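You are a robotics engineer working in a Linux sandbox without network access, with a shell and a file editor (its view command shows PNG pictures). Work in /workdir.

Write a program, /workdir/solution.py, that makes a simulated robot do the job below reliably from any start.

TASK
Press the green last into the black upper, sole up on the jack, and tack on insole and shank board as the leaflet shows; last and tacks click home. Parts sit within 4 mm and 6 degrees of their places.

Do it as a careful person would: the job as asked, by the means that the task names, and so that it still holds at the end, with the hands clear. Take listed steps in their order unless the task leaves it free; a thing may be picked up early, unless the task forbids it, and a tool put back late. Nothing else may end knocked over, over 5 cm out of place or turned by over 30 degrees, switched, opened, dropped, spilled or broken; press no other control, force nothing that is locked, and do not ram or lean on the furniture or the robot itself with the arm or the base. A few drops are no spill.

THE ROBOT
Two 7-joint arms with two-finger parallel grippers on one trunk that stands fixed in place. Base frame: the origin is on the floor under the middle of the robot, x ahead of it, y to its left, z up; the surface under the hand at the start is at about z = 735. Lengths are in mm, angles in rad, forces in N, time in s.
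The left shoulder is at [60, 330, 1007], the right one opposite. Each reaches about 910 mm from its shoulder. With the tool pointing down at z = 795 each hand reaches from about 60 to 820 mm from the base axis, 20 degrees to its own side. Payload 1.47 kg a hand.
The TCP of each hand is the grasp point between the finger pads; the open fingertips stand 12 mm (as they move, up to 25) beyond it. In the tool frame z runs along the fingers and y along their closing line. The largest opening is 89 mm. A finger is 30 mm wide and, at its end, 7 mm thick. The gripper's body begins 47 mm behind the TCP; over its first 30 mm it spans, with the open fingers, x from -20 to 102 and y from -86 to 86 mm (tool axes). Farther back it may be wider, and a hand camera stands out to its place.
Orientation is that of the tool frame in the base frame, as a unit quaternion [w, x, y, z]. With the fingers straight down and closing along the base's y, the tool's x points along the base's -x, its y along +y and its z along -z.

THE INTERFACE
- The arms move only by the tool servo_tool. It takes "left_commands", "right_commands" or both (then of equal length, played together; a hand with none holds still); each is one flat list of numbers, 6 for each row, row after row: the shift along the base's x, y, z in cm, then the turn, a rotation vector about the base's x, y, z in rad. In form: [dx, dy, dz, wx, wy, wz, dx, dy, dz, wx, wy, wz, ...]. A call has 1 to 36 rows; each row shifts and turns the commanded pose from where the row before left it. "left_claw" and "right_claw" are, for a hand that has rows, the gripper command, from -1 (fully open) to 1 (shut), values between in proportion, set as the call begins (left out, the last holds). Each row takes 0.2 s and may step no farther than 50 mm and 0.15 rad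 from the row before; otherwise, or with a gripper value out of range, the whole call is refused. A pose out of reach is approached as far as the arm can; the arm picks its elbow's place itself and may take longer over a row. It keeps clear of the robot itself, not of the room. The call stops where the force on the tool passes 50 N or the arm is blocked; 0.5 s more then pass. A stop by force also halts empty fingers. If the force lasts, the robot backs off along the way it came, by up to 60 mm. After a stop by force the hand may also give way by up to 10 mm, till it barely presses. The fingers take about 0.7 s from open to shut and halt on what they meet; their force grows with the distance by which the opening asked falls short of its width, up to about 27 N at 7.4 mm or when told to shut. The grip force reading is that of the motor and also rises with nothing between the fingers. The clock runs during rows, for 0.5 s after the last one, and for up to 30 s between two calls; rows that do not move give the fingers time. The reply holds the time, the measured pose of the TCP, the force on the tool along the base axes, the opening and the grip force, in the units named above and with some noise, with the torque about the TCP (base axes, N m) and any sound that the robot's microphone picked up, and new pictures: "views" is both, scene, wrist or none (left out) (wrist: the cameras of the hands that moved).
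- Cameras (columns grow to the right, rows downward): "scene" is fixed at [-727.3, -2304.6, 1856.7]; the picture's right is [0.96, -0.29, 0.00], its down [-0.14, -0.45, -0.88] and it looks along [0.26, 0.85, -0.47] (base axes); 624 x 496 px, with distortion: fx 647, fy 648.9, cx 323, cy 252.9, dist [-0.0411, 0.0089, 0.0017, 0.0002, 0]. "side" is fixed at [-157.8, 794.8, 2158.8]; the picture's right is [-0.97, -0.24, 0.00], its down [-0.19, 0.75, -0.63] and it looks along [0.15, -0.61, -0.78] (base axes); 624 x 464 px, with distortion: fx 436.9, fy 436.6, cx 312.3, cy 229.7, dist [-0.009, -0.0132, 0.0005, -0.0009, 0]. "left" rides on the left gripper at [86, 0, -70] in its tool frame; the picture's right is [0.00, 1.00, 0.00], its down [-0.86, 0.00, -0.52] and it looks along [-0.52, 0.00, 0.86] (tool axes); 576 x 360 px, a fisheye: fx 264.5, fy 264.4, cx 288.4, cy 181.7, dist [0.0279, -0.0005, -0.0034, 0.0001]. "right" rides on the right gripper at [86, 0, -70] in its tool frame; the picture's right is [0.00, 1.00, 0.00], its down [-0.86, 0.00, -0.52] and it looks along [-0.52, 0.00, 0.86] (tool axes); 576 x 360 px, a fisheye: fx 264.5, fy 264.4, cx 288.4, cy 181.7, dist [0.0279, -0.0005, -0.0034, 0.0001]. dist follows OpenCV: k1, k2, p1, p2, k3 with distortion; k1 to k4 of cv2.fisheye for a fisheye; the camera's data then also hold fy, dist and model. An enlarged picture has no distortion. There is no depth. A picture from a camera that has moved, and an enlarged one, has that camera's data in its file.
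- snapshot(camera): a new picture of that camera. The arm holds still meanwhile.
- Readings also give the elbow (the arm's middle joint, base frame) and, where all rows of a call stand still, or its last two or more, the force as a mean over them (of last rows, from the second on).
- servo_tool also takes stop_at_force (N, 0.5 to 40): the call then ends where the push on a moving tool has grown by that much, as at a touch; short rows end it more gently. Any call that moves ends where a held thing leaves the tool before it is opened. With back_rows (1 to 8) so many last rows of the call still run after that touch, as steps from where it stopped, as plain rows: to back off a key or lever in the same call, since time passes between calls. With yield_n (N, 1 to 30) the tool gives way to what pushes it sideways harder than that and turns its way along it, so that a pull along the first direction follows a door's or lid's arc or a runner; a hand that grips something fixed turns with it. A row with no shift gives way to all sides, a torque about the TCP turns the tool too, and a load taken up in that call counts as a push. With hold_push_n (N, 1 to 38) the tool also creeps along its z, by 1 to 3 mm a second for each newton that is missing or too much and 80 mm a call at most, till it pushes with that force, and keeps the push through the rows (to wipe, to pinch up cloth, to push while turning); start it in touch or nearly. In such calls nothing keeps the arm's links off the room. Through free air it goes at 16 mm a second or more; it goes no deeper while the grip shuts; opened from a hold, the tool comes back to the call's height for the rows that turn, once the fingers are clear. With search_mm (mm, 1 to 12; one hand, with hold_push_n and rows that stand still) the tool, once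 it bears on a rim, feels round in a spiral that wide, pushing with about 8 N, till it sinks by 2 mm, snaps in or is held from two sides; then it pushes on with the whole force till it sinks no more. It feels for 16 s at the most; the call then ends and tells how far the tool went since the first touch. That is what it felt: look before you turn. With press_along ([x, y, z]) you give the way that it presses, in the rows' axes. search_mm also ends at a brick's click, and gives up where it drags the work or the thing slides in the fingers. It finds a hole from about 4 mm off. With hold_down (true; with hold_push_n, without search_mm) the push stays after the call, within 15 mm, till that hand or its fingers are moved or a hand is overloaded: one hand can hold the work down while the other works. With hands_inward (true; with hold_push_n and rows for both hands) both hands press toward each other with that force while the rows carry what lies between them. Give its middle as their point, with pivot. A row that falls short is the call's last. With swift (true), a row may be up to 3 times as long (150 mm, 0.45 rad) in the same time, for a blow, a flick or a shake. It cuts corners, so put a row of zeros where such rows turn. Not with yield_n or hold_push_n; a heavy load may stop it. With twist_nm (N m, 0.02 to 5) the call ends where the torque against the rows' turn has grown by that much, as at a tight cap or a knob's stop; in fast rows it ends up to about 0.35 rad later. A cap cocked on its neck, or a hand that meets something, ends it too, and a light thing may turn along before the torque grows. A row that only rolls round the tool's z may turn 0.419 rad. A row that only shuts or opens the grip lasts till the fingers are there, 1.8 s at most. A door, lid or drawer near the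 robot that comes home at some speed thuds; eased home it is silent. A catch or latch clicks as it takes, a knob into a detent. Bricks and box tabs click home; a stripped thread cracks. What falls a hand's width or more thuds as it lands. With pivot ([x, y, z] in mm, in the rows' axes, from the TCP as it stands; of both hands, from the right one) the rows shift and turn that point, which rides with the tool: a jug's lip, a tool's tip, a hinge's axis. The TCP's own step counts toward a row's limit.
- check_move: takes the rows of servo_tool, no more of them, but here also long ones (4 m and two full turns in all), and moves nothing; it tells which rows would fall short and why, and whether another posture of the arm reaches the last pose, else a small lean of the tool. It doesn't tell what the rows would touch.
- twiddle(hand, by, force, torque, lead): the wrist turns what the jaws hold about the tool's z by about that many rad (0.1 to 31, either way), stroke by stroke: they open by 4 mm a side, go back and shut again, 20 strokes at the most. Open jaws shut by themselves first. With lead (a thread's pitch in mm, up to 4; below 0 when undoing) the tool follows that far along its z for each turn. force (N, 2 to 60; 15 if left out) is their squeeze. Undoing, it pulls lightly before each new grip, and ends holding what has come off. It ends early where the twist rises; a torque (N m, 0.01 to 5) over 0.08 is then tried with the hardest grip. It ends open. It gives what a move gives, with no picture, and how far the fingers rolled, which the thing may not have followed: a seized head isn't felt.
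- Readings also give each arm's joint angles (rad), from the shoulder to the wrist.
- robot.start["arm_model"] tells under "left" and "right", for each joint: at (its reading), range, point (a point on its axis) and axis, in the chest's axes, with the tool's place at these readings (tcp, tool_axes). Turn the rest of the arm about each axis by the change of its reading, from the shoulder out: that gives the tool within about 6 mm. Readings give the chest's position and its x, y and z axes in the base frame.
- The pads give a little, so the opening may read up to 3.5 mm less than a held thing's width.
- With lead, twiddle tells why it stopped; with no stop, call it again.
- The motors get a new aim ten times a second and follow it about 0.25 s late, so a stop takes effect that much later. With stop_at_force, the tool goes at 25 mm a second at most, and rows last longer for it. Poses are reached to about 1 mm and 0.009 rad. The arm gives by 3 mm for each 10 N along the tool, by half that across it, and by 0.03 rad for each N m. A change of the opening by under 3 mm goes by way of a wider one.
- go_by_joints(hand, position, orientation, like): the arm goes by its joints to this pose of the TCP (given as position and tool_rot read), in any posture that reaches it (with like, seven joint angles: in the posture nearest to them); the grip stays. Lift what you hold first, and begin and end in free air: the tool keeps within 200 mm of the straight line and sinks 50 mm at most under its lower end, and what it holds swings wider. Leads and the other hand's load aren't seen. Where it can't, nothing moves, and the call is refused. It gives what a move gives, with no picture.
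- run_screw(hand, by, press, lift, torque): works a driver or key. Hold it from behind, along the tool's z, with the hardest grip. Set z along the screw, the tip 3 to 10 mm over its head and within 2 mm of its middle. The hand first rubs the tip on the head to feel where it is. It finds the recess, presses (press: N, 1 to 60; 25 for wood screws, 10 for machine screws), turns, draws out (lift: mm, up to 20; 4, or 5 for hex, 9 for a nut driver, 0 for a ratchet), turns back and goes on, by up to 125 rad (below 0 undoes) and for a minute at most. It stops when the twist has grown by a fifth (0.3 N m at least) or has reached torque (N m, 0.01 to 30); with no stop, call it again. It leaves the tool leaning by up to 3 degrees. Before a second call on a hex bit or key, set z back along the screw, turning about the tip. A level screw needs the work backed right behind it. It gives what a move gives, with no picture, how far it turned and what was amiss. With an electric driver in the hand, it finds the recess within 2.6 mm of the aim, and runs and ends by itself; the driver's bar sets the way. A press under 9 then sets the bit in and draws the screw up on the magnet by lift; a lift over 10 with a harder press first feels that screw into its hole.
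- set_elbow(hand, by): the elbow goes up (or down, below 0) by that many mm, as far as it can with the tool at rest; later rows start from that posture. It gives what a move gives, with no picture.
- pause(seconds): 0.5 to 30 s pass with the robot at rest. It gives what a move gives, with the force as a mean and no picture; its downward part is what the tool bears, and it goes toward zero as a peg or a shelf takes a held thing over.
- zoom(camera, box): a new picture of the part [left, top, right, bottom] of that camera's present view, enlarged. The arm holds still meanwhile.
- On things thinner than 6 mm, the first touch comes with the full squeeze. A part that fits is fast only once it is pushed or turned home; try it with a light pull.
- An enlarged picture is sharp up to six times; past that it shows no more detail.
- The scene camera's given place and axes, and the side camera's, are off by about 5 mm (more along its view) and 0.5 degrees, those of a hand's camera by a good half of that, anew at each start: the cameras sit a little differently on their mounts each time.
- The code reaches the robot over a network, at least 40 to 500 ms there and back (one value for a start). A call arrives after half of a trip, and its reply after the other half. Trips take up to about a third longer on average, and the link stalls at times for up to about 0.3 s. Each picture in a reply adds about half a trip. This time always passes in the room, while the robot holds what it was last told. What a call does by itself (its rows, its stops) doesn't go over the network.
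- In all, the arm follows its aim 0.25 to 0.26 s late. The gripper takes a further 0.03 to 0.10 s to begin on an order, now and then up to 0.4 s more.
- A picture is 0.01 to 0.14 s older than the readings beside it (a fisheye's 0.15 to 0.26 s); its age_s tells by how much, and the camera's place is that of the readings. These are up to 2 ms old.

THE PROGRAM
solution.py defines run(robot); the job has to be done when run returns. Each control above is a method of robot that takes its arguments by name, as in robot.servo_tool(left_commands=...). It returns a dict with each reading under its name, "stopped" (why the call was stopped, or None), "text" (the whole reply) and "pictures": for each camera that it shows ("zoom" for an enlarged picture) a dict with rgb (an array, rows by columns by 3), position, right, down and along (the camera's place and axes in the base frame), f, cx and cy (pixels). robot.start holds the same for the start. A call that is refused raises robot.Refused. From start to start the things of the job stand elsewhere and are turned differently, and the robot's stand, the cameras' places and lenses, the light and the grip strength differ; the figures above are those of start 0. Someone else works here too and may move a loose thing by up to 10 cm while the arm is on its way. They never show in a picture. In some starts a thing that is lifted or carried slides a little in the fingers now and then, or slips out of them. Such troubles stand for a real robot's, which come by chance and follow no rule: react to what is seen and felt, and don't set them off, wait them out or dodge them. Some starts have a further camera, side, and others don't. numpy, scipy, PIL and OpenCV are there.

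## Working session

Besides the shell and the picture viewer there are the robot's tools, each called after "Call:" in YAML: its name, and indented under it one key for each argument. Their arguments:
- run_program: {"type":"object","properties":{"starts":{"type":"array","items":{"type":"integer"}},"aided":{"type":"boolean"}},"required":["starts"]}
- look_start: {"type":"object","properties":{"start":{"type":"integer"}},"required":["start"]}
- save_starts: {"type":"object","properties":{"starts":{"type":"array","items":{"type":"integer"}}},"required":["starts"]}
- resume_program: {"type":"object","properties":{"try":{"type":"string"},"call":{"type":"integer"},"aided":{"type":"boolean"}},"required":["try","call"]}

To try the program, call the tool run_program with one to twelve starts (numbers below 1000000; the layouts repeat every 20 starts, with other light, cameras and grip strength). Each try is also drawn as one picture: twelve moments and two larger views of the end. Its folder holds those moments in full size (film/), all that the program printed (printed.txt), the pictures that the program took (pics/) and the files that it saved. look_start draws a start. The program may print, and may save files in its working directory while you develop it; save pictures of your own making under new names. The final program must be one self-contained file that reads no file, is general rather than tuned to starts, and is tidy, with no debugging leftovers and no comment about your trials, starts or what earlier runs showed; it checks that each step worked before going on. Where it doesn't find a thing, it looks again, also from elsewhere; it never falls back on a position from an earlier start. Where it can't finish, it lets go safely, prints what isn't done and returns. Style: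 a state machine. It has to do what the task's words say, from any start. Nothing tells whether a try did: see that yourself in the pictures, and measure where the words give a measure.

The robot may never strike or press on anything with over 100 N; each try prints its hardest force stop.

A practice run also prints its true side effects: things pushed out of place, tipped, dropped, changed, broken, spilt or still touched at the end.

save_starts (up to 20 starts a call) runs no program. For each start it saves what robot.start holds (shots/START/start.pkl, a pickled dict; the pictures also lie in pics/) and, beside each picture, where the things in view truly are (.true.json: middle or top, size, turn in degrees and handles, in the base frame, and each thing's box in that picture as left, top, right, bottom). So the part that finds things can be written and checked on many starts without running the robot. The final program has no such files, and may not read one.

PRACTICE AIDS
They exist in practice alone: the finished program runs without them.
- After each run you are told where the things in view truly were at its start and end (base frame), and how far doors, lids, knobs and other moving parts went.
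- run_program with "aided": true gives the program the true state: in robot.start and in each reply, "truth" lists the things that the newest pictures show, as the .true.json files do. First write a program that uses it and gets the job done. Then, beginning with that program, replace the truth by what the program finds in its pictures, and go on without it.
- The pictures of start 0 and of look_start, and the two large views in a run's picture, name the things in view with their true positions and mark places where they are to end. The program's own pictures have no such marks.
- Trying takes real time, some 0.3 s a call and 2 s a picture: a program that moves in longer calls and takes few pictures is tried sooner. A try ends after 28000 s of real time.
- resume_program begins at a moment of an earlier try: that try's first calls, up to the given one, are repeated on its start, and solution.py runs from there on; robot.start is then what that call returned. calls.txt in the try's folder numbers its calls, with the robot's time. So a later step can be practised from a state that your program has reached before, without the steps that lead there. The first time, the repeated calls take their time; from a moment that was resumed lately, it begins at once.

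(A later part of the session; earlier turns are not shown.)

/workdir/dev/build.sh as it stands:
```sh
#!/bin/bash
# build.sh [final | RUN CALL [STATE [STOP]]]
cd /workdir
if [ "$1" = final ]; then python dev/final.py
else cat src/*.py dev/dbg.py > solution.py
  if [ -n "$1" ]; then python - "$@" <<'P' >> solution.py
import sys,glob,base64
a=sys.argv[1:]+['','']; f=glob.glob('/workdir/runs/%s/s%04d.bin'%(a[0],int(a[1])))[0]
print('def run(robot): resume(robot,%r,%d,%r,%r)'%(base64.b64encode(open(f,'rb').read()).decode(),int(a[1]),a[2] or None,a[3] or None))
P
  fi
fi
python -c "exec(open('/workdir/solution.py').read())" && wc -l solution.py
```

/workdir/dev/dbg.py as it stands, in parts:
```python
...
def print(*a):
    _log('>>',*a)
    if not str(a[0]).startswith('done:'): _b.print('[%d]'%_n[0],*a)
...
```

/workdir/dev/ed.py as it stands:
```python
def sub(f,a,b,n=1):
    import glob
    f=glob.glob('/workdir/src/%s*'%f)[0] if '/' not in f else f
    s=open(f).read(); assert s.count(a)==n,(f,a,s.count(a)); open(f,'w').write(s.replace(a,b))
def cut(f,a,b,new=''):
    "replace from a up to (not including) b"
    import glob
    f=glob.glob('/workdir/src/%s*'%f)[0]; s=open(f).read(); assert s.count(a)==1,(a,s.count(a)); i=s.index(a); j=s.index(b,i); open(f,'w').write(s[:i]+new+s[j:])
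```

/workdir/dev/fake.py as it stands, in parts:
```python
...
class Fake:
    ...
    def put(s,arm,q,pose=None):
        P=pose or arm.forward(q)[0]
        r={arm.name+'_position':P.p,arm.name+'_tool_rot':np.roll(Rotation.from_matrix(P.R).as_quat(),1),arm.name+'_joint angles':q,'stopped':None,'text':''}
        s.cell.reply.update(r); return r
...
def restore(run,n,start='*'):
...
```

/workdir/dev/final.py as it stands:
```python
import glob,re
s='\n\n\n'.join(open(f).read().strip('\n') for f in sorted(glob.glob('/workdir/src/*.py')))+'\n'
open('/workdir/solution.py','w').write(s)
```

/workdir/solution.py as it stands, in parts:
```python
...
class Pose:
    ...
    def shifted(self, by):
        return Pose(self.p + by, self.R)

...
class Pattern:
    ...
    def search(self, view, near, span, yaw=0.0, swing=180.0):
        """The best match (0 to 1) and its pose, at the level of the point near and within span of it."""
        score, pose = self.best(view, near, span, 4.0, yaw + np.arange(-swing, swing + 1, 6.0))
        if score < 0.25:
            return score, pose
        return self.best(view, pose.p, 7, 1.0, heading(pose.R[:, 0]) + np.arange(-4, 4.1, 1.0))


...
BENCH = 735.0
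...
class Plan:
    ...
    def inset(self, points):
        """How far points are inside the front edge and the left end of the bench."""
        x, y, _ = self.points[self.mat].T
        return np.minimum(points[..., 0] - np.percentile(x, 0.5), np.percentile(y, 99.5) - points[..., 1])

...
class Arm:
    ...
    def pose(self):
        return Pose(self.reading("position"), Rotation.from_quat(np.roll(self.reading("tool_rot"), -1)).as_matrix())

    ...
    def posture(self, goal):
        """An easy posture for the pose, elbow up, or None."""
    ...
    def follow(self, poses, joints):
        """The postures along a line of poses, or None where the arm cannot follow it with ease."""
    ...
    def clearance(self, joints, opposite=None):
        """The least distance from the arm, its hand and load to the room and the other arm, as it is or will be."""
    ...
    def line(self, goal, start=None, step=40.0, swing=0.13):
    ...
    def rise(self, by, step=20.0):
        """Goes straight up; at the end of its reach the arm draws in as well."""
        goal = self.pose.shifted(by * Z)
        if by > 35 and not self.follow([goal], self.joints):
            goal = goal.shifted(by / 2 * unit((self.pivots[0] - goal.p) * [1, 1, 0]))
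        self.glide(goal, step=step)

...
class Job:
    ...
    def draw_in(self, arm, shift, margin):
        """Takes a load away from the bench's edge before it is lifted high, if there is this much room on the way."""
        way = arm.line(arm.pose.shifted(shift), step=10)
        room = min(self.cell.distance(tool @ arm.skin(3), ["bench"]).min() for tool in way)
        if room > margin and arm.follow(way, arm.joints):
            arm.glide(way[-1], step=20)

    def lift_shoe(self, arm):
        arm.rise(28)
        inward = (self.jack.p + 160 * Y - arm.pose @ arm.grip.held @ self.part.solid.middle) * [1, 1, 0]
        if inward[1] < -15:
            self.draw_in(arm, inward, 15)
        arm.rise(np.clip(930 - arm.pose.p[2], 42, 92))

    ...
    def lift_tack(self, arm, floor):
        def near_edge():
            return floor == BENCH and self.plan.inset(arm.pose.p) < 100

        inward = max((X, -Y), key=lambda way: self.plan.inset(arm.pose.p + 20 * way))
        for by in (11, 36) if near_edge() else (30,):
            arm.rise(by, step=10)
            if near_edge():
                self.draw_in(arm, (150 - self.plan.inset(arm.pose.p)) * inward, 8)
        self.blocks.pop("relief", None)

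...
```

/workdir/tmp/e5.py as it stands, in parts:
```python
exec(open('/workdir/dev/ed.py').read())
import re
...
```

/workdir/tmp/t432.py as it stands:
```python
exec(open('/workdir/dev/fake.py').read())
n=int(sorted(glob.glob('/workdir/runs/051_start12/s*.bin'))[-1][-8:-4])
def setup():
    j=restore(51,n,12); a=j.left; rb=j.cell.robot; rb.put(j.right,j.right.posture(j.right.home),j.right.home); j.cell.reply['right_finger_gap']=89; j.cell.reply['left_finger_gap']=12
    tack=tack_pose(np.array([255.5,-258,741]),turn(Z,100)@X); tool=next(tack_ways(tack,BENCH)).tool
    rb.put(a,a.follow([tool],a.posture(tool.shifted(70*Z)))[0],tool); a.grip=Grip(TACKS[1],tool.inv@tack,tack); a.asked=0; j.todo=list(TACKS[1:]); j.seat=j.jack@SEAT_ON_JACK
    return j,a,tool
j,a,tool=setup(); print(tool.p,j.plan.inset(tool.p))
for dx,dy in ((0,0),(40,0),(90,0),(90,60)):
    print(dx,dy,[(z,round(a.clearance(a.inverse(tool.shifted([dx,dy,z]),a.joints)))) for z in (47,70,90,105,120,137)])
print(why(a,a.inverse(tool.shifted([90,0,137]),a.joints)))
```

```bash
cd /workdir && cat > tmp/e.py <<'E'
exec(open('/workdir/dev/ed.py').read())
sub('40','''before it is lifted high, if there is this much room on the way."""''','''before it is lifted high, if there is room on the way and above."""''')
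sub('40','''        if room > margin and arm.follow(way, arm.joints):
''','''        path = arm.follow(way + arm.line(way[-1].shifted(110 * Z), way[-1]), arm.joints)
        if room > margin and path and arm.clearance(path[-1]) > 22:
''')
sub('40','(150 - self.plan.inset(arm.pose.p)) * inward','min(150 - self.plan.inset(arm.pose.p), 110) * inward')
E
python tmp/e.py; dev/build.sh final && awk 'length>120' solution.py; grep -n "practice\|_log\|pickle\|open(\|truth" solution.py; cat >> tmp/t432.py <<'E'
for edge in (195,290):
    j,a,tool=setup(); j.plan.inset=lambda p: p[...,0]-edge; j.lift_tack(a,BENCH); a.rise(90); print(a.pose.p,a.clearance(a.joints))
j=restore(47,376,20); a=j.holder; j.lift_tack(a,BENCH); print(a.pose.p)
for s in (12,18,20):
    n=int(re.search(r'(\d+) t\d+ TURN_SHOE last',open('/workdir/runs/051_start%d/log.txt'%s).read()).group(1)); j=restore(51,n,s); a=j.holder
    P=Pose([a.pose.p[0],j.jack.p[1]+255,797],a.pose.R); j.cell.robot.put(a,a.posture(P),P); j.lift_shoe(a); print(s,a.pose.p-j.jack.p)
E
timeout 60 python tmp/t432.py | tail -6; cp solution.py bak/solution_053.py; cp -r src bak/src_053
```

```text
2327 solution.py
[ 257.13 -267.26  897.72] 35.19629005631891
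[ 257.13 -267.26  897.72] 35.19629005631891
[590.  207.9 838. ]
12 [-27.41 165.27 182.  ]
18 [-29.32 160.18 182.  ]
20 [-28.44 159.37 182.  ]
```

Call:
run_program:
  starts: [442,443,444,445,446,447,448,449,452,455,460,472]

```text
start 442: the program ran to its end; ended at 745 s after 436 calls; force stops 0; side effects: none; picture: runs/053_start442/film.png
truly, at the start (base frame, mm): moulded upper middle [373.0, 288.0, 773.0], turned 1.0 degrees; punched insole middle [400.0, 20.0, 750.0], turned 0.0 degrees; shank board middle [345.0, -70.0, 750.0], turned 0.0 degrees; tack-holed last middle [454.0, 409.0, 777.0], turned 2.0 degrees; insole tack middle [282.0, -153.0, 741.0], turned 97.0 degrees; insole tack middle [369.0, -120.0, 741.0], turned 126.0 degrees; insole tack middle [530.0, -155.0, 741.0], turned 175.0 degrees; tack block middle [380.0, -150.0, 746.0], turned -90.0 degrees; steel shank strip middle [310.0, -238.0, 750.0], turned 0.0 degrees; cork filler middle [435.0, -238.0, 751.0], turned 0.0 degrees; lasting leaflet middle [699.0, 89.0, 868.0], turned -90.0 degrees; insole rest middle [400.0, -15.0, 742.0], turned -90.0 degrees; ribbed heel tip middle [348.0, -325.0, 753.0], turned -90.0 degrees; tan lift middle [424.0, -325.0, 752.0], turned 0.0 degrees; chestnut lift middle [270.0, -325.0, 752.0], turned 0.0 degrees; soling parts board middle [385.0, -340.0, 742.0], turned -90.0 degrees
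truly, at the end (base frame, mm): moulded upper middle [410.0, 156.0, 820.0], turned 0.0 degrees; punched insole middle [410.0, 155.0, 861.0], turned 0.0 degrees; shank board middle [362.0, 155.0, 864.0], turned 1.0 degrees; tack-holed last middle [410.0, 156.0, 817.0], turned 1.0 degrees; insole tack middle [486.0, 156.0, 863.0], turned -8.0 degrees; insole tack middle [316.0, 155.0, 866.0], turned -166.0 degrees; insole tack middle [411.0, 156.0, 866.0], turned -180.0 degrees; ribbed heel tip middle [348.0, -325.0, 753.0], turned -90.0 degrees; left-foot leather outsole middle [385.0, -430.0, 751.0], turned 0.0 degrees; tan lift middle [424.0, -325.0, 752.0], turned 0.0 degrees; chestnut lift middle [270.0, -325.0, 752.0], turned 0.0 degrees; soling parts board middle [385.0, -340.0, 742.0], turned -90.0 degrees; steel shank strip middle [310.0, -238.0, 750.0], turned 0.0 degrees; dark lift middle [502.0, -325.0, 752.0], turned 0.0 degrees; cork filler middle [435.0, -238.0, 751.0], turned 0.0 degrees; star nut middle [575.0, -445.0, 744.0], turned 90.0 degrees
done: clearing of the jack
done: upper
done: last
done: insole
done: shank board
done: waist tack
done: heel tack
done: toe tack
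4 of 4 clicks heard, 3 tacks seen in their places

start 443: the program ran to its end; ended at 598 s after 376 calls; force stops 0; side effects: none; picture: runs/053_start443/film.png
truly, at the start (base frame, mm): moulded upper middle [555.0, 139.0, 773.0], turned -1.0 degrees; punched insole middle [508.0, -124.0, 750.0], turned 2.0 degrees; shank board middle [456.0, -215.0, 750.0], turned 2.0 degrees; tack-holed last middle [547.0, 259.0, 777.0], turned -1.0 degrees; insole tack middle [423.0, -282.0, 741.0], turned 35.0 degrees; insole tack middle [613.0, -308.0, 741.0], turned 162.0 degrees; insole tack middle [657.0, -289.0, 741.0], turned 62.0 degrees; steel shank strip middle [460.0, -388.0, 750.0], turned 0.0 degrees; ribbed heel tip middle [498.0, -475.0, 753.0], turned -90.0 degrees; chestnut lift middle [420.0, -475.0, 752.0], turned 0.0 degrees; cork filler middle [585.0, -388.0, 751.0], turned 0.0 degrees; tan lift middle [574.0, -475.0, 752.0], turned 0.0 degrees; tack block middle [530.0, -300.0, 746.0], turned -90.0 degrees; soling parts board middle [535.0, -490.0, 742.0], turned -90.0 degrees; insole rest middle [509.0, -158.0, 742.0], turned -88.0 degrees; lasting leaflet middle [827.0, -96.0, 868.0], turned -96.0 degrees
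truly, at the end (base frame, mm): moulded upper middle [560.0, 6.0, 820.0], turned 0.0 degrees; punched insole middle [561.0, 6.0, 861.0], turned 0.0 degrees; shank board middle [511.0, 6.0, 864.0], turned 1.0 degrees; tack-holed last middle [560.0, 6.0, 817.0], turned 1.0 degrees; insole tack middle [561.0, 6.0, 866.0], turned -180.0 degrees; insole tack middle [466.0, 5.0, 866.0], turned -179.0 degrees; insole tack middle [636.0, 6.0, 863.0], turned -179.0 degrees; steel shank strip middle [460.0, -388.0, 750.0], turned 0.0 degrees; chestnut lift middle [420.0, -475.0, 752.0], turned 0.0 degrees; ribbed heel tip middle [498.0, -475.0, 753.0], turned -90.0 degrees; tack block middle [530.0, -300.0, 746.0], turned -90.0 degrees; cork filler middle [585.0, -388.0, 751.0], turned 0.0 degrees; soling parts board middle [535.0, -490.0, 742.0], turned -90.0 degrees; tan lift middle [574.0, -475.0, 752.0], turned 0.0 degrees; left-foot leather outsole middle [535.0, -580.0, 751.0], turned 0.0 degrees; insole rest middle [509.0, -158.0, 742.0], turned -88.0 degrees
done: clearing of the jack
done: upper
done: last
done: insole
done: shank board
done: waist tack
done: heel tack
done: toe tack
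4 of 4 clicks heard, 3 tacks seen in their places

start 444: the program ran to its end; ended at 1229 s after 622 calls; force stops 0; side effects: none; picture: runs/053_start444/film.png
truly, at the start (base frame, mm): moulded upper middle [376.0, 196.0, 773.0], turned 1.0 degrees; punched insole middle [412.0, -74.0, 750.0], turned 0.0 degrees; shank board middle [357.0, -164.0, 750.0], turned 0.0 degrees; tack-holed last middle [393.0, 319.0, 777.0], turned -6.0 degrees; insole tack middle [316.0, -264.0, 757.0], turned 90.0 degrees; insole tack middle [299.0, -220.0, 741.0], turned -85.0 degrees; insole tack middle [489.0, -234.0, 741.0], turned -122.0 degrees; cork filler middle [435.0, -338.0, 751.0], turned 0.0 degrees; tack block middle [356.0, -264.0, 746.0], turned -90.0 degrees; steel shank strip middle [310.0, -338.0, 750.0], turned 0.0 degrees; tan lift middle [424.0, -425.0, 752.0], turned 0.0 degrees; insole rest middle [412.0, -109.0, 742.0], turned -90.0 degrees; dark lift middle [502.0, -425.0, 752.0], turned 0.0 degrees; ribbed heel tip middle [348.0, -425.0, 753.0], turned -90.0 degrees; soling parts board middle [385.0, -440.0, 742.0], turned -90.0 degrees; chestnut lift middle [270.0, -425.0, 752.0], turned 0.0 degrees
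truly, at the end (base frame, mm): moulded upper middle [409.0, 55.0, 820.0], turned 0.0 degrees; punched insole middle [410.0, 55.0, 861.0], turned 0.0 degrees; shank board middle [361.0, 55.0, 864.0], turned 0.0 degrees; tack-holed last middle [409.0, 55.0, 817.0], turned 0.0 degrees; insole tack middle [315.0, 56.0, 866.0], turned 45.0 degrees; insole tack middle [485.0, 55.0, 863.0], turned 25.0 degrees; insole tack middle [410.0, 55.0, 866.0], turned -176.0 degrees; ribbed heel tip middle [348.0, -425.0, 753.0], turned -90.0 degrees; steel shank strip middle [310.0, -338.0, 750.0], turned 0.0 degrees; tan lift middle [424.0, -425.0, 752.0], turned 0.0 degrees; cork filler middle [435.0, -338.0, 751.0], turned 0.0 degrees; chestnut lift middle [270.0, -425.0, 752.0], turned 0.0 degrees; soling parts board middle [385.0, -440.0, 742.0], turned -90.0 degrees; tack block middle [356.0, -264.0, 746.0], turned -90.0 degrees; dark lift middle [502.0, -425.0, 752.0], turned 0.0 degrees; left-foot leather outsole middle [385.0, -530.0, 751.0], turned 0.0 degrees
done: clearing of the jack
done: upper
TURN_SHOE: the left arm was stopped on its way (stopped in row 17 (left hand): the held thing left the tool; the commanded pose is now the measured one)
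PICK_SHOE: the right camera cannot get a view of [897.  56. 775.]
done: last
done: insole
done: shank board
PICK_TACK: the tack has been moved
done: waist tack
done: heel tack
PICK_TACK: the right arm did not get where it should (stopped in row 1 (right hand): the held thing left the tool; the commanded pose is now the measured one)
done: toe tack
4 of 4 clicks heard, 3 tacks seen in their places

start 445: the program ran to its end; ended at 833 s after 429 calls; force stops 0; side effects: none; picture: runs/053_start445/film.png
truly, at the start (base frame, mm): moulded upper middle [498.0, 289.0, 773.0], turned 4.0 degrees; punched insole middle [500.0, 20.0, 750.0], turned 0.0 degrees; shank board middle [445.0, -70.0, 750.0], turned 0.0 degrees; tack-holed last middle [451.0, 416.0, 777.0], turned -2.0 degrees; insole tack middle [331.0, 73.0, 741.0], turned -45.0 degrees; insole tack middle [460.0, -149.0, 757.0], turned 92.0 degrees; insole tack middle [557.0, 91.0, 745.0], turned -40.0 degrees; tack block middle [460.0, -149.0, 746.0], turned -88.0 degrees; steel shank strip middle [410.0, -238.0, 750.0], turned 0.0 degrees; insole rest middle [500.0, -15.0, 742.0], turned -90.0 degrees; cork filler middle [535.0, -238.0, 751.0], turned 0.0 degrees; chestnut lift middle [370.0, -325.0, 752.0], turned 0.0 degrees; ribbed heel tip middle [448.0, -325.0, 753.0], turned -90.0 degrees; lasting leaflet middle [797.0, 163.0, 868.0], turned -96.0 degrees; tan lift middle [524.0, -325.0, 752.0], turned 0.0 degrees
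truly, at the end (base frame, mm): moulded upper middle [510.0, 155.0, 821.0], turned 0.0 degrees; punched insole middle [512.0, 155.0, 861.0], turned 0.0 degrees; shank board middle [462.0, 155.0, 864.0], turned 1.0 degrees; tack-holed last middle [510.0, 155.0, 817.0], turned 0.0 degrees; insole tack middle [586.0, 156.0, 863.0], turned 0.0 degrees; insole tack middle [416.0, 155.0, 866.0], turned 72.0 degrees; insole tack middle [511.0, 156.0, 866.0], turned -174.0 degrees; chestnut lift middle [370.0, -325.0, 752.0], turned 0.0 degrees; ribbed heel tip middle [448.0, -325.0, 753.0], turned -90.0 degrees; left-foot leather outsole middle [485.0, -430.0, 751.0], turned 0.0 degrees; steel shank strip middle [410.0, -238.0, 750.0], turned 0.0 degrees; soling parts board middle [485.0, -340.0, 742.0], turned -90.0 degrees; tan lift middle [524.0, -325.0, 752.0], turned 0.0 degrees; cork filler middle [535.0, -238.0, 751.0], turned 0.0 degrees; dark lift middle [602.0, -325.0, 752.0], turned 0.0 degrees; tack block middle [460.0, -149.0, 746.0], turned -88.0 degrees
done: clearing of the jack
done: upper
done: last
done: insole
done: shank board
done: waist tack
done: heel tack
done: toe tack
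4 of 4 clicks heard, 3 tacks seen in their places

start 446: the program ran to its end; ended at 703 s after 432 calls; force stops 0; side effects: none; picture: runs/053_start446/film.png
truly, at the start (base frame, mm): moulded upper middle [403.0, 249.0, 773.0], turned 2.0 degrees; punched insole middle [400.0, -30.0, 750.0], turned 0.0 degrees; shank board middle [345.0, -120.0, 750.0], turned 0.0 degrees; tack-holed last middle [458.0, 370.0, 777.0], turned -2.0 degrees; insole tack middle [257.0, -195.0, 741.0], turned -49.0 degrees; insole tack middle [380.0, -200.0, 757.0], turned 90.0 degrees; insole tack middle [426.0, 48.0, 747.0], turned 10.0 degrees; tack block middle [380.0, -200.0, 746.0], turned -90.0 degrees; insole rest middle [400.0, -65.0, 742.0], turned -90.0 degrees; steel shank strip middle [310.0, -288.0, 750.0], turned 0.0 degrees; cork filler middle [435.0, -288.0, 751.0], turned 0.0 degrees; lasting leaflet middle [720.0, 26.0, 868.0], turned -92.0 degrees; ribbed heel tip middle [348.0, -375.0, 753.0], turned -90.0 degrees; tan lift middle [424.0, -375.0, 752.0], turned 0.0 degrees; chestnut lift middle [270.0, -375.0, 752.0], turned 0.0 degrees; soling parts board middle [385.0, -390.0, 742.0], turned -90.0 degrees
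truly, at the end (base frame, mm): moulded upper middle [410.0, 106.0, 820.0], turned 0.0 degrees; punched insole middle [410.0, 105.0, 861.0], turned 1.0 degrees; shank board middle [361.0, 105.0, 864.0], turned 1.0 degrees; tack-holed last middle [410.0, 105.0, 817.0], turned 1.0 degrees; insole tack middle [486.0, 106.0, 863.0], turned 1.0 degrees; insole tack middle [316.0, 104.0, 866.0], turned 71.0 degrees; insole tack middle [411.0, 106.0, 866.0], turned -170.0 degrees; ribbed heel tip middle [348.0, -375.0, 753.0], turned -90.0 degrees; tan lift middle [424.0, -375.0, 752.0], turned 0.0 degrees; chestnut lift middle [270.0, -375.0, 752.0], turned 0.0 degrees; soling parts board middle [385.0, -390.0, 742.0], turned -90.0 degrees; left-foot leather outsole middle [385.0, -480.0, 751.0], turned 0.0 degrees; steel shank strip middle [310.0, -288.0, 750.0], turned 0.0 degrees; cork filler middle [435.0, -288.0, 751.0], turned 0.0 degrees; dark lift middle [502.0, -375.0, 752.0], turned 0.0 degrees; tack block middle [380.0, -200.0, 746.0], turned -90.0 degrees
done: clearing of the jack
done: upper
done: last
done: insole
done: shank board
done: waist tack
done: heel tack
done: toe tack
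4 of 4 clicks heard, 3 tacks seen in their places

start 447: the program ran to its end; ended at 856 s after 454 calls; force stops 0; side effects: none; picture: runs/053_start447/film.png
truly, at the start (base frame, mm): moulded upper middle [477.0, 331.0, 773.0], turned 2.0 degrees; punched insole middle [488.0, 71.0, 750.0], turned 0.0 degrees; shank board middle [433.0, -18.0, 750.0], turned 0.0 degrees; tack-holed last middle [423.0, 459.0, 777.0], turned 3.0 degrees; insole tack middle [335.0, -92.0, 741.0], turned -134.0 degrees; insole tack middle [425.0, -130.0, 741.0], turned -76.0 degrees; insole tack middle [607.0, -112.0, 741.0], turned -146.0 degrees; cork filler middle [485.0, -188.0, 751.0], turned 0.0 degrees; tack block middle [430.0, -100.0, 746.0], turned -90.0 degrees; steel shank strip middle [360.0, -188.0, 750.0], turned 0.0 degrees; ribbed heel tip middle [398.0, -275.0, 753.0], turned -90.0 degrees; insole rest middle [488.0, 37.0, 742.0], turned -90.0 degrees; tan lift middle [474.0, -275.0, 752.0], turned 0.0 degrees; lasting leaflet middle [771.0, 241.0, 868.0], turned -88.0 degrees; soling parts board middle [435.0, -290.0, 742.0], turned -90.0 degrees; chestnut lift middle [320.0, -275.0, 752.0], turned 0.0 degrees
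truly, at the end (base frame, mm): moulded upper middle [460.0, 206.0, 820.0], turned 1.0 degrees; punched insole middle [460.0, 206.0, 861.0], turned 1.0 degrees; shank board middle [411.0, 205.0, 864.0], turned 1.0 degrees; tack-holed last middle [460.0, 206.0, 817.0], turned 1.0 degrees; insole tack middle [536.0, 207.0, 863.0], turned -179.0 degrees; insole tack middle [366.0, 205.0, 866.0], turned -135.0 degrees; insole tack middle [461.0, 206.0, 866.0], turned 179.0 degrees; left-foot leather outsole middle [434.0, -380.0, 751.0], turned 0.0 degrees; ribbed heel tip middle [397.0, -275.0, 753.0], turned -90.0 degrees; chestnut lift middle [319.0, -276.0, 752.0], turned 0.0 degrees; soling parts board middle [434.0, -290.0, 742.0], turned -90.0 degrees; tan lift middle [472.0, -275.0, 752.0], turned 0.0 degrees; steel shank strip middle [358.0, -188.0, 750.0], turned 0.0 degrees; dark lift middle [550.0, -274.0, 752.0], turned 0.0 degrees; cork filler middle [483.0, -188.0, 751.0], turned 0.0 degrees; sole clamp bar middle [298.0, -595.0, 745.0], turned -90.0 degrees
done: clearing of the jack
done: upper
done: last
done: insole
done: shank board
done: waist tack
done: heel tack
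done: toe tack
4 of 4 clicks heard, 3 tacks seen in their places

start 448: the program ran to its end; ended at 876 s after 506 calls; force stops 0; side effects: none; picture: runs/053_start448/film.png
truly, at the start (base frame, mm): moulded upper middle [355.0, 344.0, 773.0], turned 1.0 degrees; punched insole middle [417.0, 56.0, 750.0], turned 1.0 degrees; shank board middle [364.0, -35.0, 750.0], turned 1.0 degrees; tack-holed last middle [389.0, 461.0, 777.0], turned -2.0 degrees; insole tack middle [245.0, -25.0, 741.0], turned 165.0 degrees; insole tack middle [407.0, -104.0, 757.0], turned 92.0 degrees; insole tack middle [594.0, -104.0, 741.0], turned -119.0 degrees; tack block middle [407.0, -104.0, 746.0], turned -88.0 degrees; insole rest middle [417.0, 22.0, 742.0], turned -89.0 degrees; cork filler middle [435.0, -188.0, 751.0], turned 0.0 degrees; steel shank strip middle [310.0, -188.0, 750.0], turned 0.0 degrees; lasting leaflet middle [676.0, 151.0, 868.0], turned -87.0 degrees; ribbed heel tip middle [348.0, -275.0, 753.0], turned -90.0 degrees; tan lift middle [424.0, -275.0, 752.0], turned 0.0 degrees; chestnut lift middle [270.0, -275.0, 752.0], turned 0.0 degrees; dark lift middle [502.0, -275.0, 752.0], turned 0.0 degrees
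truly, at the end (base frame, mm): moulded upper middle [408.0, 205.0, 820.0], turned 0.0 degrees; punched insole middle [409.0, 205.0, 861.0], turned 0.0 degrees; shank board middle [359.0, 205.0, 864.0], turned 0.0 degrees; tack-holed last middle [408.0, 205.0, 817.0], turned 0.0 degrees; insole tack middle [484.0, 205.0, 863.0], turned 179.0 degrees; insole tack middle [315.0, 205.0, 866.0], turned 73.0 degrees; insole tack middle [410.0, 205.0, 866.0], turned 176.0 degrees; left-foot leather outsole middle [385.0, -380.0, 751.0], turned 0.0 degrees; ribbed heel tip middle [348.0, -275.0, 753.0], turned -90.0 degrees; tan lift middle [424.0, -275.0, 752.0], turned 0.0 degrees; soling parts board middle [385.0, -290.0, 742.0], turned -90.0 degrees; chestnut lift middle [270.0, -275.0, 752.0], turned 0.0 degrees; dark lift middle [502.0, -275.0, 752.0], turned 0.0 degrees; steel shank strip middle [310.0, -188.0, 750.0], turned 0.0 degrees; cork filler middle [435.0, -188.0, 751.0], turned 0.0 degrees; star nut middle [575.0, -395.0, 744.0], turned 90.0 degrees
done: clearing of the jack
TURN_SHOE: the left arm was stopped on its way (stopped in row 7 (left hand): the held thing left the tool; the commanded pose is now the measured one)
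done: upper
done: last
done: insole
done: shank board
done: waist tack
done: heel tack
done: toe tack
4 of 4 clicks heard, 3 tacks seen in their places

start 449: the program ran to its end; ended at 808 s after 459 calls; force stops 0; side effects: none; picture: runs/053_start449/film.png
truly, at the start (base frame, mm): moulded upper middle [419.0, 286.0, 773.0], turned 5.0 degrees; punched insole middle [444.0, 28.0, 750.0], turned 1.0 degrees; shank board middle [390.0, -63.0, 750.0], turned 1.0 degrees; tack-holed last middle [439.0, 411.0, 777.0], turned -2.0 degrees; insole tack middle [341.0, -136.0, 741.0], turned 151.0 degrees; insole tack middle [412.0, -158.0, 757.0], turned 86.0 degrees; insole tack middle [612.0, -142.0, 741.0], turned -141.0 degrees; tack block middle [412.0, -158.0, 746.0], turned -94.0 degrees; cork filler middle [485.0, -238.0, 751.0], turned 0.0 degrees; steel shank strip middle [360.0, -238.0, 750.0], turned 0.0 degrees; insole rest middle [445.0, -7.0, 742.0], turned -89.0 degrees; ribbed heel tip middle [398.0, -325.0, 753.0], turned -90.0 degrees; tan lift middle [474.0, -325.0, 752.0], turned 0.0 degrees; dark lift middle [552.0, -325.0, 752.0], turned 0.0 degrees; soling parts board middle [435.0, -340.0, 742.0], turned -90.0 degrees; chestnut lift middle [320.0, -325.0, 752.0], turned 0.0 degrees
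truly, at the end (base frame, mm): moulded upper middle [460.0, 156.0, 821.0], turned 1.0 degrees; punched insole middle [461.0, 156.0, 861.0], turned 0.0 degrees; shank board middle [412.0, 156.0, 864.0], turned 0.0 degrees; tack-holed last middle [460.0, 156.0, 817.0], turned 1.0 degrees; insole tack middle [536.0, 157.0, 863.0], turned -176.0 degrees; insole tack middle [366.0, 155.0, 866.0], turned 66.0 degrees; insole tack middle [461.0, 156.0, 866.0], turned -178.0 degrees; ribbed heel tip middle [398.0, -325.0, 753.0], turned -90.0 degrees; chestnut lift middle [320.0, -325.0, 752.0], turned 0.0 degrees; left-foot leather outsole middle [435.0, -430.0, 751.0], turned 0.0 degrees; soling parts board middle [435.0, -340.0, 742.0], turned -90.0 degrees; tan lift middle [474.0, -325.0, 752.0], turned 0.0 degrees; steel shank strip middle [360.0, -238.0, 750.0], turned 0.0 degrees; cork filler middle [485.0, -238.0, 751.0], turned 0.0 degrees; dark lift middle [552.0, -325.0, 752.0], turned 0.0 degrees; tack block middle [412.0, -158.0, 746.0], turned -94.0 degrees
done: clearing of the jack
done: upper
done: last
done: insole
done: shank board
done: waist tack
done: heel tack
done: toe tack
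4 of 4 clicks heard, 3 tacks seen in their places

start 452: the program ran to its end; ended at 656 s after 420 calls; force stops 0; side effects: none; picture: runs/053_start452/film.png
truly, at the start (base frame, mm): moulded upper middle [421.0, 197.0, 773.0], turned 0.0 degrees; punched insole middle [421.0, -92.0, 750.0], turned 0.0 degrees; shank board middle [366.0, -182.0, 750.0], turned 0.0 degrees; tack-holed last middle [356.0, 317.0, 777.0], turned -4.0 degrees; insole tack middle [236.0, -183.0, 741.0], turned -135.0 degrees; insole tack middle [254.0, -250.0, 741.0], turned 10.0 degrees; insole tack middle [500.0, -252.0, 741.0], turned -166.0 degrees; lasting leaflet middle [717.0, 86.0, 868.0], turned -89.0 degrees; insole rest middle [421.0, -127.0, 742.0], turned -90.0 degrees; tack block middle [380.0, -250.0, 746.0], turned -90.0 degrees; cork filler middle [435.0, -338.0, 751.0], turned 0.0 degrees; steel shank strip middle [310.0, -338.0, 750.0], turned 0.0 degrees; tan lift middle [424.0, -425.0, 752.0], turned 0.0 degrees; ribbed heel tip middle [348.0, -425.0, 753.0], turned -90.0 degrees; dark lift middle [502.0, -425.0, 752.0], turned 0.0 degrees; chestnut lift middle [270.0, -425.0, 752.0], turned 0.0 degrees
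truly, at the end (base frame, mm): moulded upper middle [410.0, 55.0, 820.0], turned 0.0 degrees; punched insole middle [411.0, 55.0, 861.0], turned -1.0 degrees; shank board middle [361.0, 56.0, 864.0], turned -1.0 degrees; tack-holed last middle [410.0, 55.0, 817.0], turned 0.0 degrees; insole tack middle [486.0, 55.0, 863.0], turned -1.0 degrees; insole tack middle [316.0, 55.0, 866.0], turned -1.0 degrees; insole tack middle [411.0, 55.0, 866.0], turned 179.0 degrees; ribbed heel tip middle [348.0, -425.0, 753.0], turned -90.0 degrees; steel shank strip middle [310.0, -338.0, 750.0], turned 0.0 degrees; tan lift middle [424.0, -425.0, 752.0], turned 0.0 degrees; cork filler middle [435.0, -338.0, 751.0], turned 0.0 degrees; chestnut lift middle [270.0, -425.0, 752.0], turned 0.0 degrees; soling parts board middle [385.0, -440.0, 742.0], turned -90.0 degrees; tack block middle [380.0, -250.0, 746.0], turned -90.0 degrees; dark lift middle [502.0, -425.0, 752.0], turned 0.0 degrees; left-foot leather outsole middle [385.0, -530.0, 751.0], turned 0.0 degrees
done: clearing of the jack
done: upper
done: last
done: insole
done: shank board
done: waist tack
done: heel tack
done: toe tack
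4 of 4 clicks heard, 3 tacks seen in their places

start 455: the program ran to its end; ended at 786 s after 453 calls; force stops 0; side effects: none; picture: runs/053_start455/film.png
truly, at the start (base frame, mm): moulded upper middle [523.0, 190.0, 773.0], turned 4.0 degrees; punched insole middle [450.0, -80.0, 750.0], turned 0.0 degrees; shank board middle [395.0, -170.0, 750.0], turned 0.0 degrees; tack-holed last middle [454.0, 316.0, 777.0], turned -2.0 degrees; insole tack middle [312.0, 15.0, 747.0], turned -101.0 degrees; insole tack middle [318.0, -227.0, 741.0], turned 94.0 degrees; insole tack middle [634.0, -212.0, 741.0], turned 85.0 degrees; tack block middle [430.0, -250.0, 746.0], turned -90.0 degrees; insole rest middle [450.0, -115.0, 742.0], turned -90.0 degrees; cork filler middle [485.0, -338.0, 751.0], turned 0.0 degrees; steel shank strip middle [360.0, -338.0, 750.0], turned 0.0 degrees; ribbed heel tip middle [398.0, -425.0, 753.0], turned -90.0 degrees; tan lift middle [474.0, -425.0, 752.0], turned 0.0 degrees; chestnut lift middle [320.0, -425.0, 752.0], turned 0.0 degrees; soling parts board middle [435.0, -440.0, 742.0], turned -90.0 degrees; dark lift middle [552.0, -425.0, 752.0], turned 0.0 degrees
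truly, at the end (base frame, mm): moulded upper middle [460.0, 55.0, 820.0], turned 0.0 degrees; punched insole middle [460.0, 55.0, 861.0], turned 0.0 degrees; shank board middle [411.0, 55.0, 864.0], turned 0.0 degrees; tack-holed last middle [460.0, 55.0, 817.0], turned 0.0 degrees; insole tack middle [461.0, 55.0, 866.0], turned 10.0 degrees; insole tack middle [536.0, 55.0, 863.0], turned 179.0 degrees; insole tack middle [366.0, 56.0, 866.0], turned 179.0 degrees; steel shank strip middle [360.0, -338.0, 750.0], turned 0.0 degrees; ribbed heel tip middle [398.0, -425.0, 753.0], turned -90.0 degrees; chestnut lift middle [320.0, -425.0, 752.0], turned 0.0 degrees; tan lift middle [474.0, -425.0, 752.0], turned 0.0 degrees; soling parts board middle [435.0, -440.0, 742.0], turned -90.0 degrees; cork filler middle [485.0, -338.0, 751.0], turned 0.0 degrees; tack block middle [430.0, -250.0, 746.0], turned -90.0 degrees; left-foot leather outsole middle [435.0, -530.0, 751.0], turned 0.0 degrees; dark lift middle [552.0, -425.0, 752.0], turned 0.0 degrees
done: clearing of the jack
done: upper
done: last
done: insole
done: shank board
done: waist tack
done: heel tack
done: toe tack
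4 of 4 clicks heard, 3 tacks seen in their places

start 460: the program ran to its end; ended at 1114 s after 608 calls; force stops 0; side effects: none; picture: runs/053_start460/film.png
truly, at the start (base frame, mm): moulded upper middle [683.0, 230.0, 773.0], turned 2.0 degrees; punched insole middle [619.0, -32.0, 750.0], turned -1.0 degrees; shank board middle [563.0, -120.0, 750.0], turned -1.0 degrees; tack-holed last middle [660.0, 356.0, 777.0], turned 0.0 degrees; insole tack middle [499.0, 72.0, 741.0], turned 143.0 degrees; insole tack middle [505.0, -194.0, 741.0], turned -68.0 degrees; insole tack middle [748.0, -184.0, 741.0], turned 106.0 degrees; steel shank strip middle [560.0, -288.0, 750.0], turned 0.0 degrees; chestnut lift middle [520.0, -375.0, 752.0], turned 0.0 degrees; tack block middle [630.0, -200.0, 746.0], turned -90.0 degrees
truly, at the end (base frame, mm): moulded upper middle [659.0, 105.0, 820.0], turned 0.0 degrees; punched insole middle [661.0, 105.0, 861.0], turned 0.0 degrees; shank board middle [611.0, 105.0, 864.0], turned -1.0 degrees; tack-holed last middle [659.0, 104.0, 817.0], turned 0.0 degrees; insole tack middle [735.0, 104.0, 863.0], turned -10.0 degrees; insole tack middle [565.0, 105.0, 866.0], turned -2.0 degrees; insole tack middle [660.0, 105.0, 866.0], turned 179.0 degrees; chestnut lift middle [520.0, -375.0, 752.0], turned 0.0 degrees; steel shank strip middle [560.0, -288.0, 750.0], turned 0.0 degrees; ribbed heel tip middle [598.0, -375.0, 753.0], turned -90.0 degrees; soling parts board middle [635.0, -390.0, 742.0], turned -90.0 degrees; left-foot leather outsole middle [635.0, -480.0, 751.0], turned 0.0 degrees; tan lift middle [674.0, -375.0, 752.0], turned 0.0 degrees
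done: clearing of the jack
done: upper
TURN_SHOE: the left arm was stopped on its way (stopped in row 9 (left hand): the held thing left the tool; the commanded pose is now the measured one)
done: last
PICK_SHEET: the left arm did not get where it should (stopped in row 7 (left hand): the held thing left the tool; the commanded pose is now the measured one)
PICK_SHEET: the left arm did not get where it should (stopped in row 7 (left hand): the held thing left the tool; the commanded pose is now the measured one)
done: insole
done: shank board
done: waist tack
done: heel tack
done: toe tack
4 of 4 clicks heard, 3 tacks seen in their places

start 472: the program ran to its end; ended at 656 s after 409 calls; force stops 0; side effects: none; picture: runs/053_start472/film.png
truly, at the start (base frame, mm): moulded upper middle [421.0, 197.0, 773.0], turned 0.0 degrees; punched insole middle [421.0, -92.0, 750.0], turned 0.0 degrees; shank board middle [366.0, -182.0, 750.0], turned 0.0 degrees; tack-holed last middle [356.0, 317.0, 777.0], turned -4.0 degrees; insole tack middle [236.0, -183.0, 741.0], turned -135.0 degrees; insole tack middle [254.0, -250.0, 741.0], turned 10.0 degrees; insole tack middle [500.0, -252.0, 741.0], turned -166.0 degrees; tack block middle [380.0, -250.0, 746.0], turned -90.0 degrees; cork filler middle [435.0, -338.0, 751.0], turned 0.0 degrees; steel shank strip middle [310.0, -338.0, 750.0], turned 0.0 degrees; insole rest middle [421.0, -127.0, 742.0], turned -90.0 degrees; ribbed heel tip middle [348.0, -425.0, 753.0], turned -90.0 degrees; tan lift middle [424.0, -425.0, 752.0], turned 0.0 degrees; lasting leaflet middle [717.0, 86.0, 868.0], turned -89.0 degrees; dark lift middle [502.0, -425.0, 752.0], turned 0.0 degrees;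 chestnut lift middle [270.0, -425.0, 752.0], turned 0.0 degrees
truly, at the end (base frame, mm): moulded upper middle [410.0, 55.0, 821.0], turned 0.0 degrees; punched insole middle [411.0, 54.0, 861.0], turned 0.0 degrees; shank board middle [362.0, 55.0, 864.0], turned 0.0 degrees; tack-holed last middle [410.0, 55.0, 817.0], turned 0.0 degrees; insole tack middle [486.0, 55.0, 863.0], turned 0.0 degrees; insole tack middle [316.0, 55.0, 866.0], turned 0.0 degrees; insole tack middle [411.0, 55.0, 866.0], turned 179.0 degrees; ribbed heel tip middle [348.0, -425.0, 753.0], turned -90.0 degrees; steel shank strip middle [310.0, -338.0, 750.0], turned 0.0 degrees; tan lift middle [424.0, -425.0, 752.0], turned 0.0 degrees; cork filler middle [435.0, -338.0, 751.0], turned 0.0 degrees; chestnut lift middle [270.0, -425.0, 752.0], turned 0.0 degrees; soling parts board middle [385.0, -440.0, 742.0], turned -90.0 degrees; tack block middle [380.0, -250.0, 746.0], turned -90.0 degrees; dark lift middle [502.0, -425.0, 752.0], turned 0.0 degrees; left-foot leather outsole middle [385.0, -530.0, 751.0], turned 0.0 degrees
done: clearing of the jack
done: upper
done: last
done: insole
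done: shank board
done: waist tack
done: heel tack
done: toe tack
4 of 4 clicks heard, 3 tacks seen in their places
```

```bash
cd /workdir && cmp solution.py bak/solution_053.py && echo same && python3 -m py_compile solution.py && wc -l solution.py
```

```text
same
2327 solution.py
```

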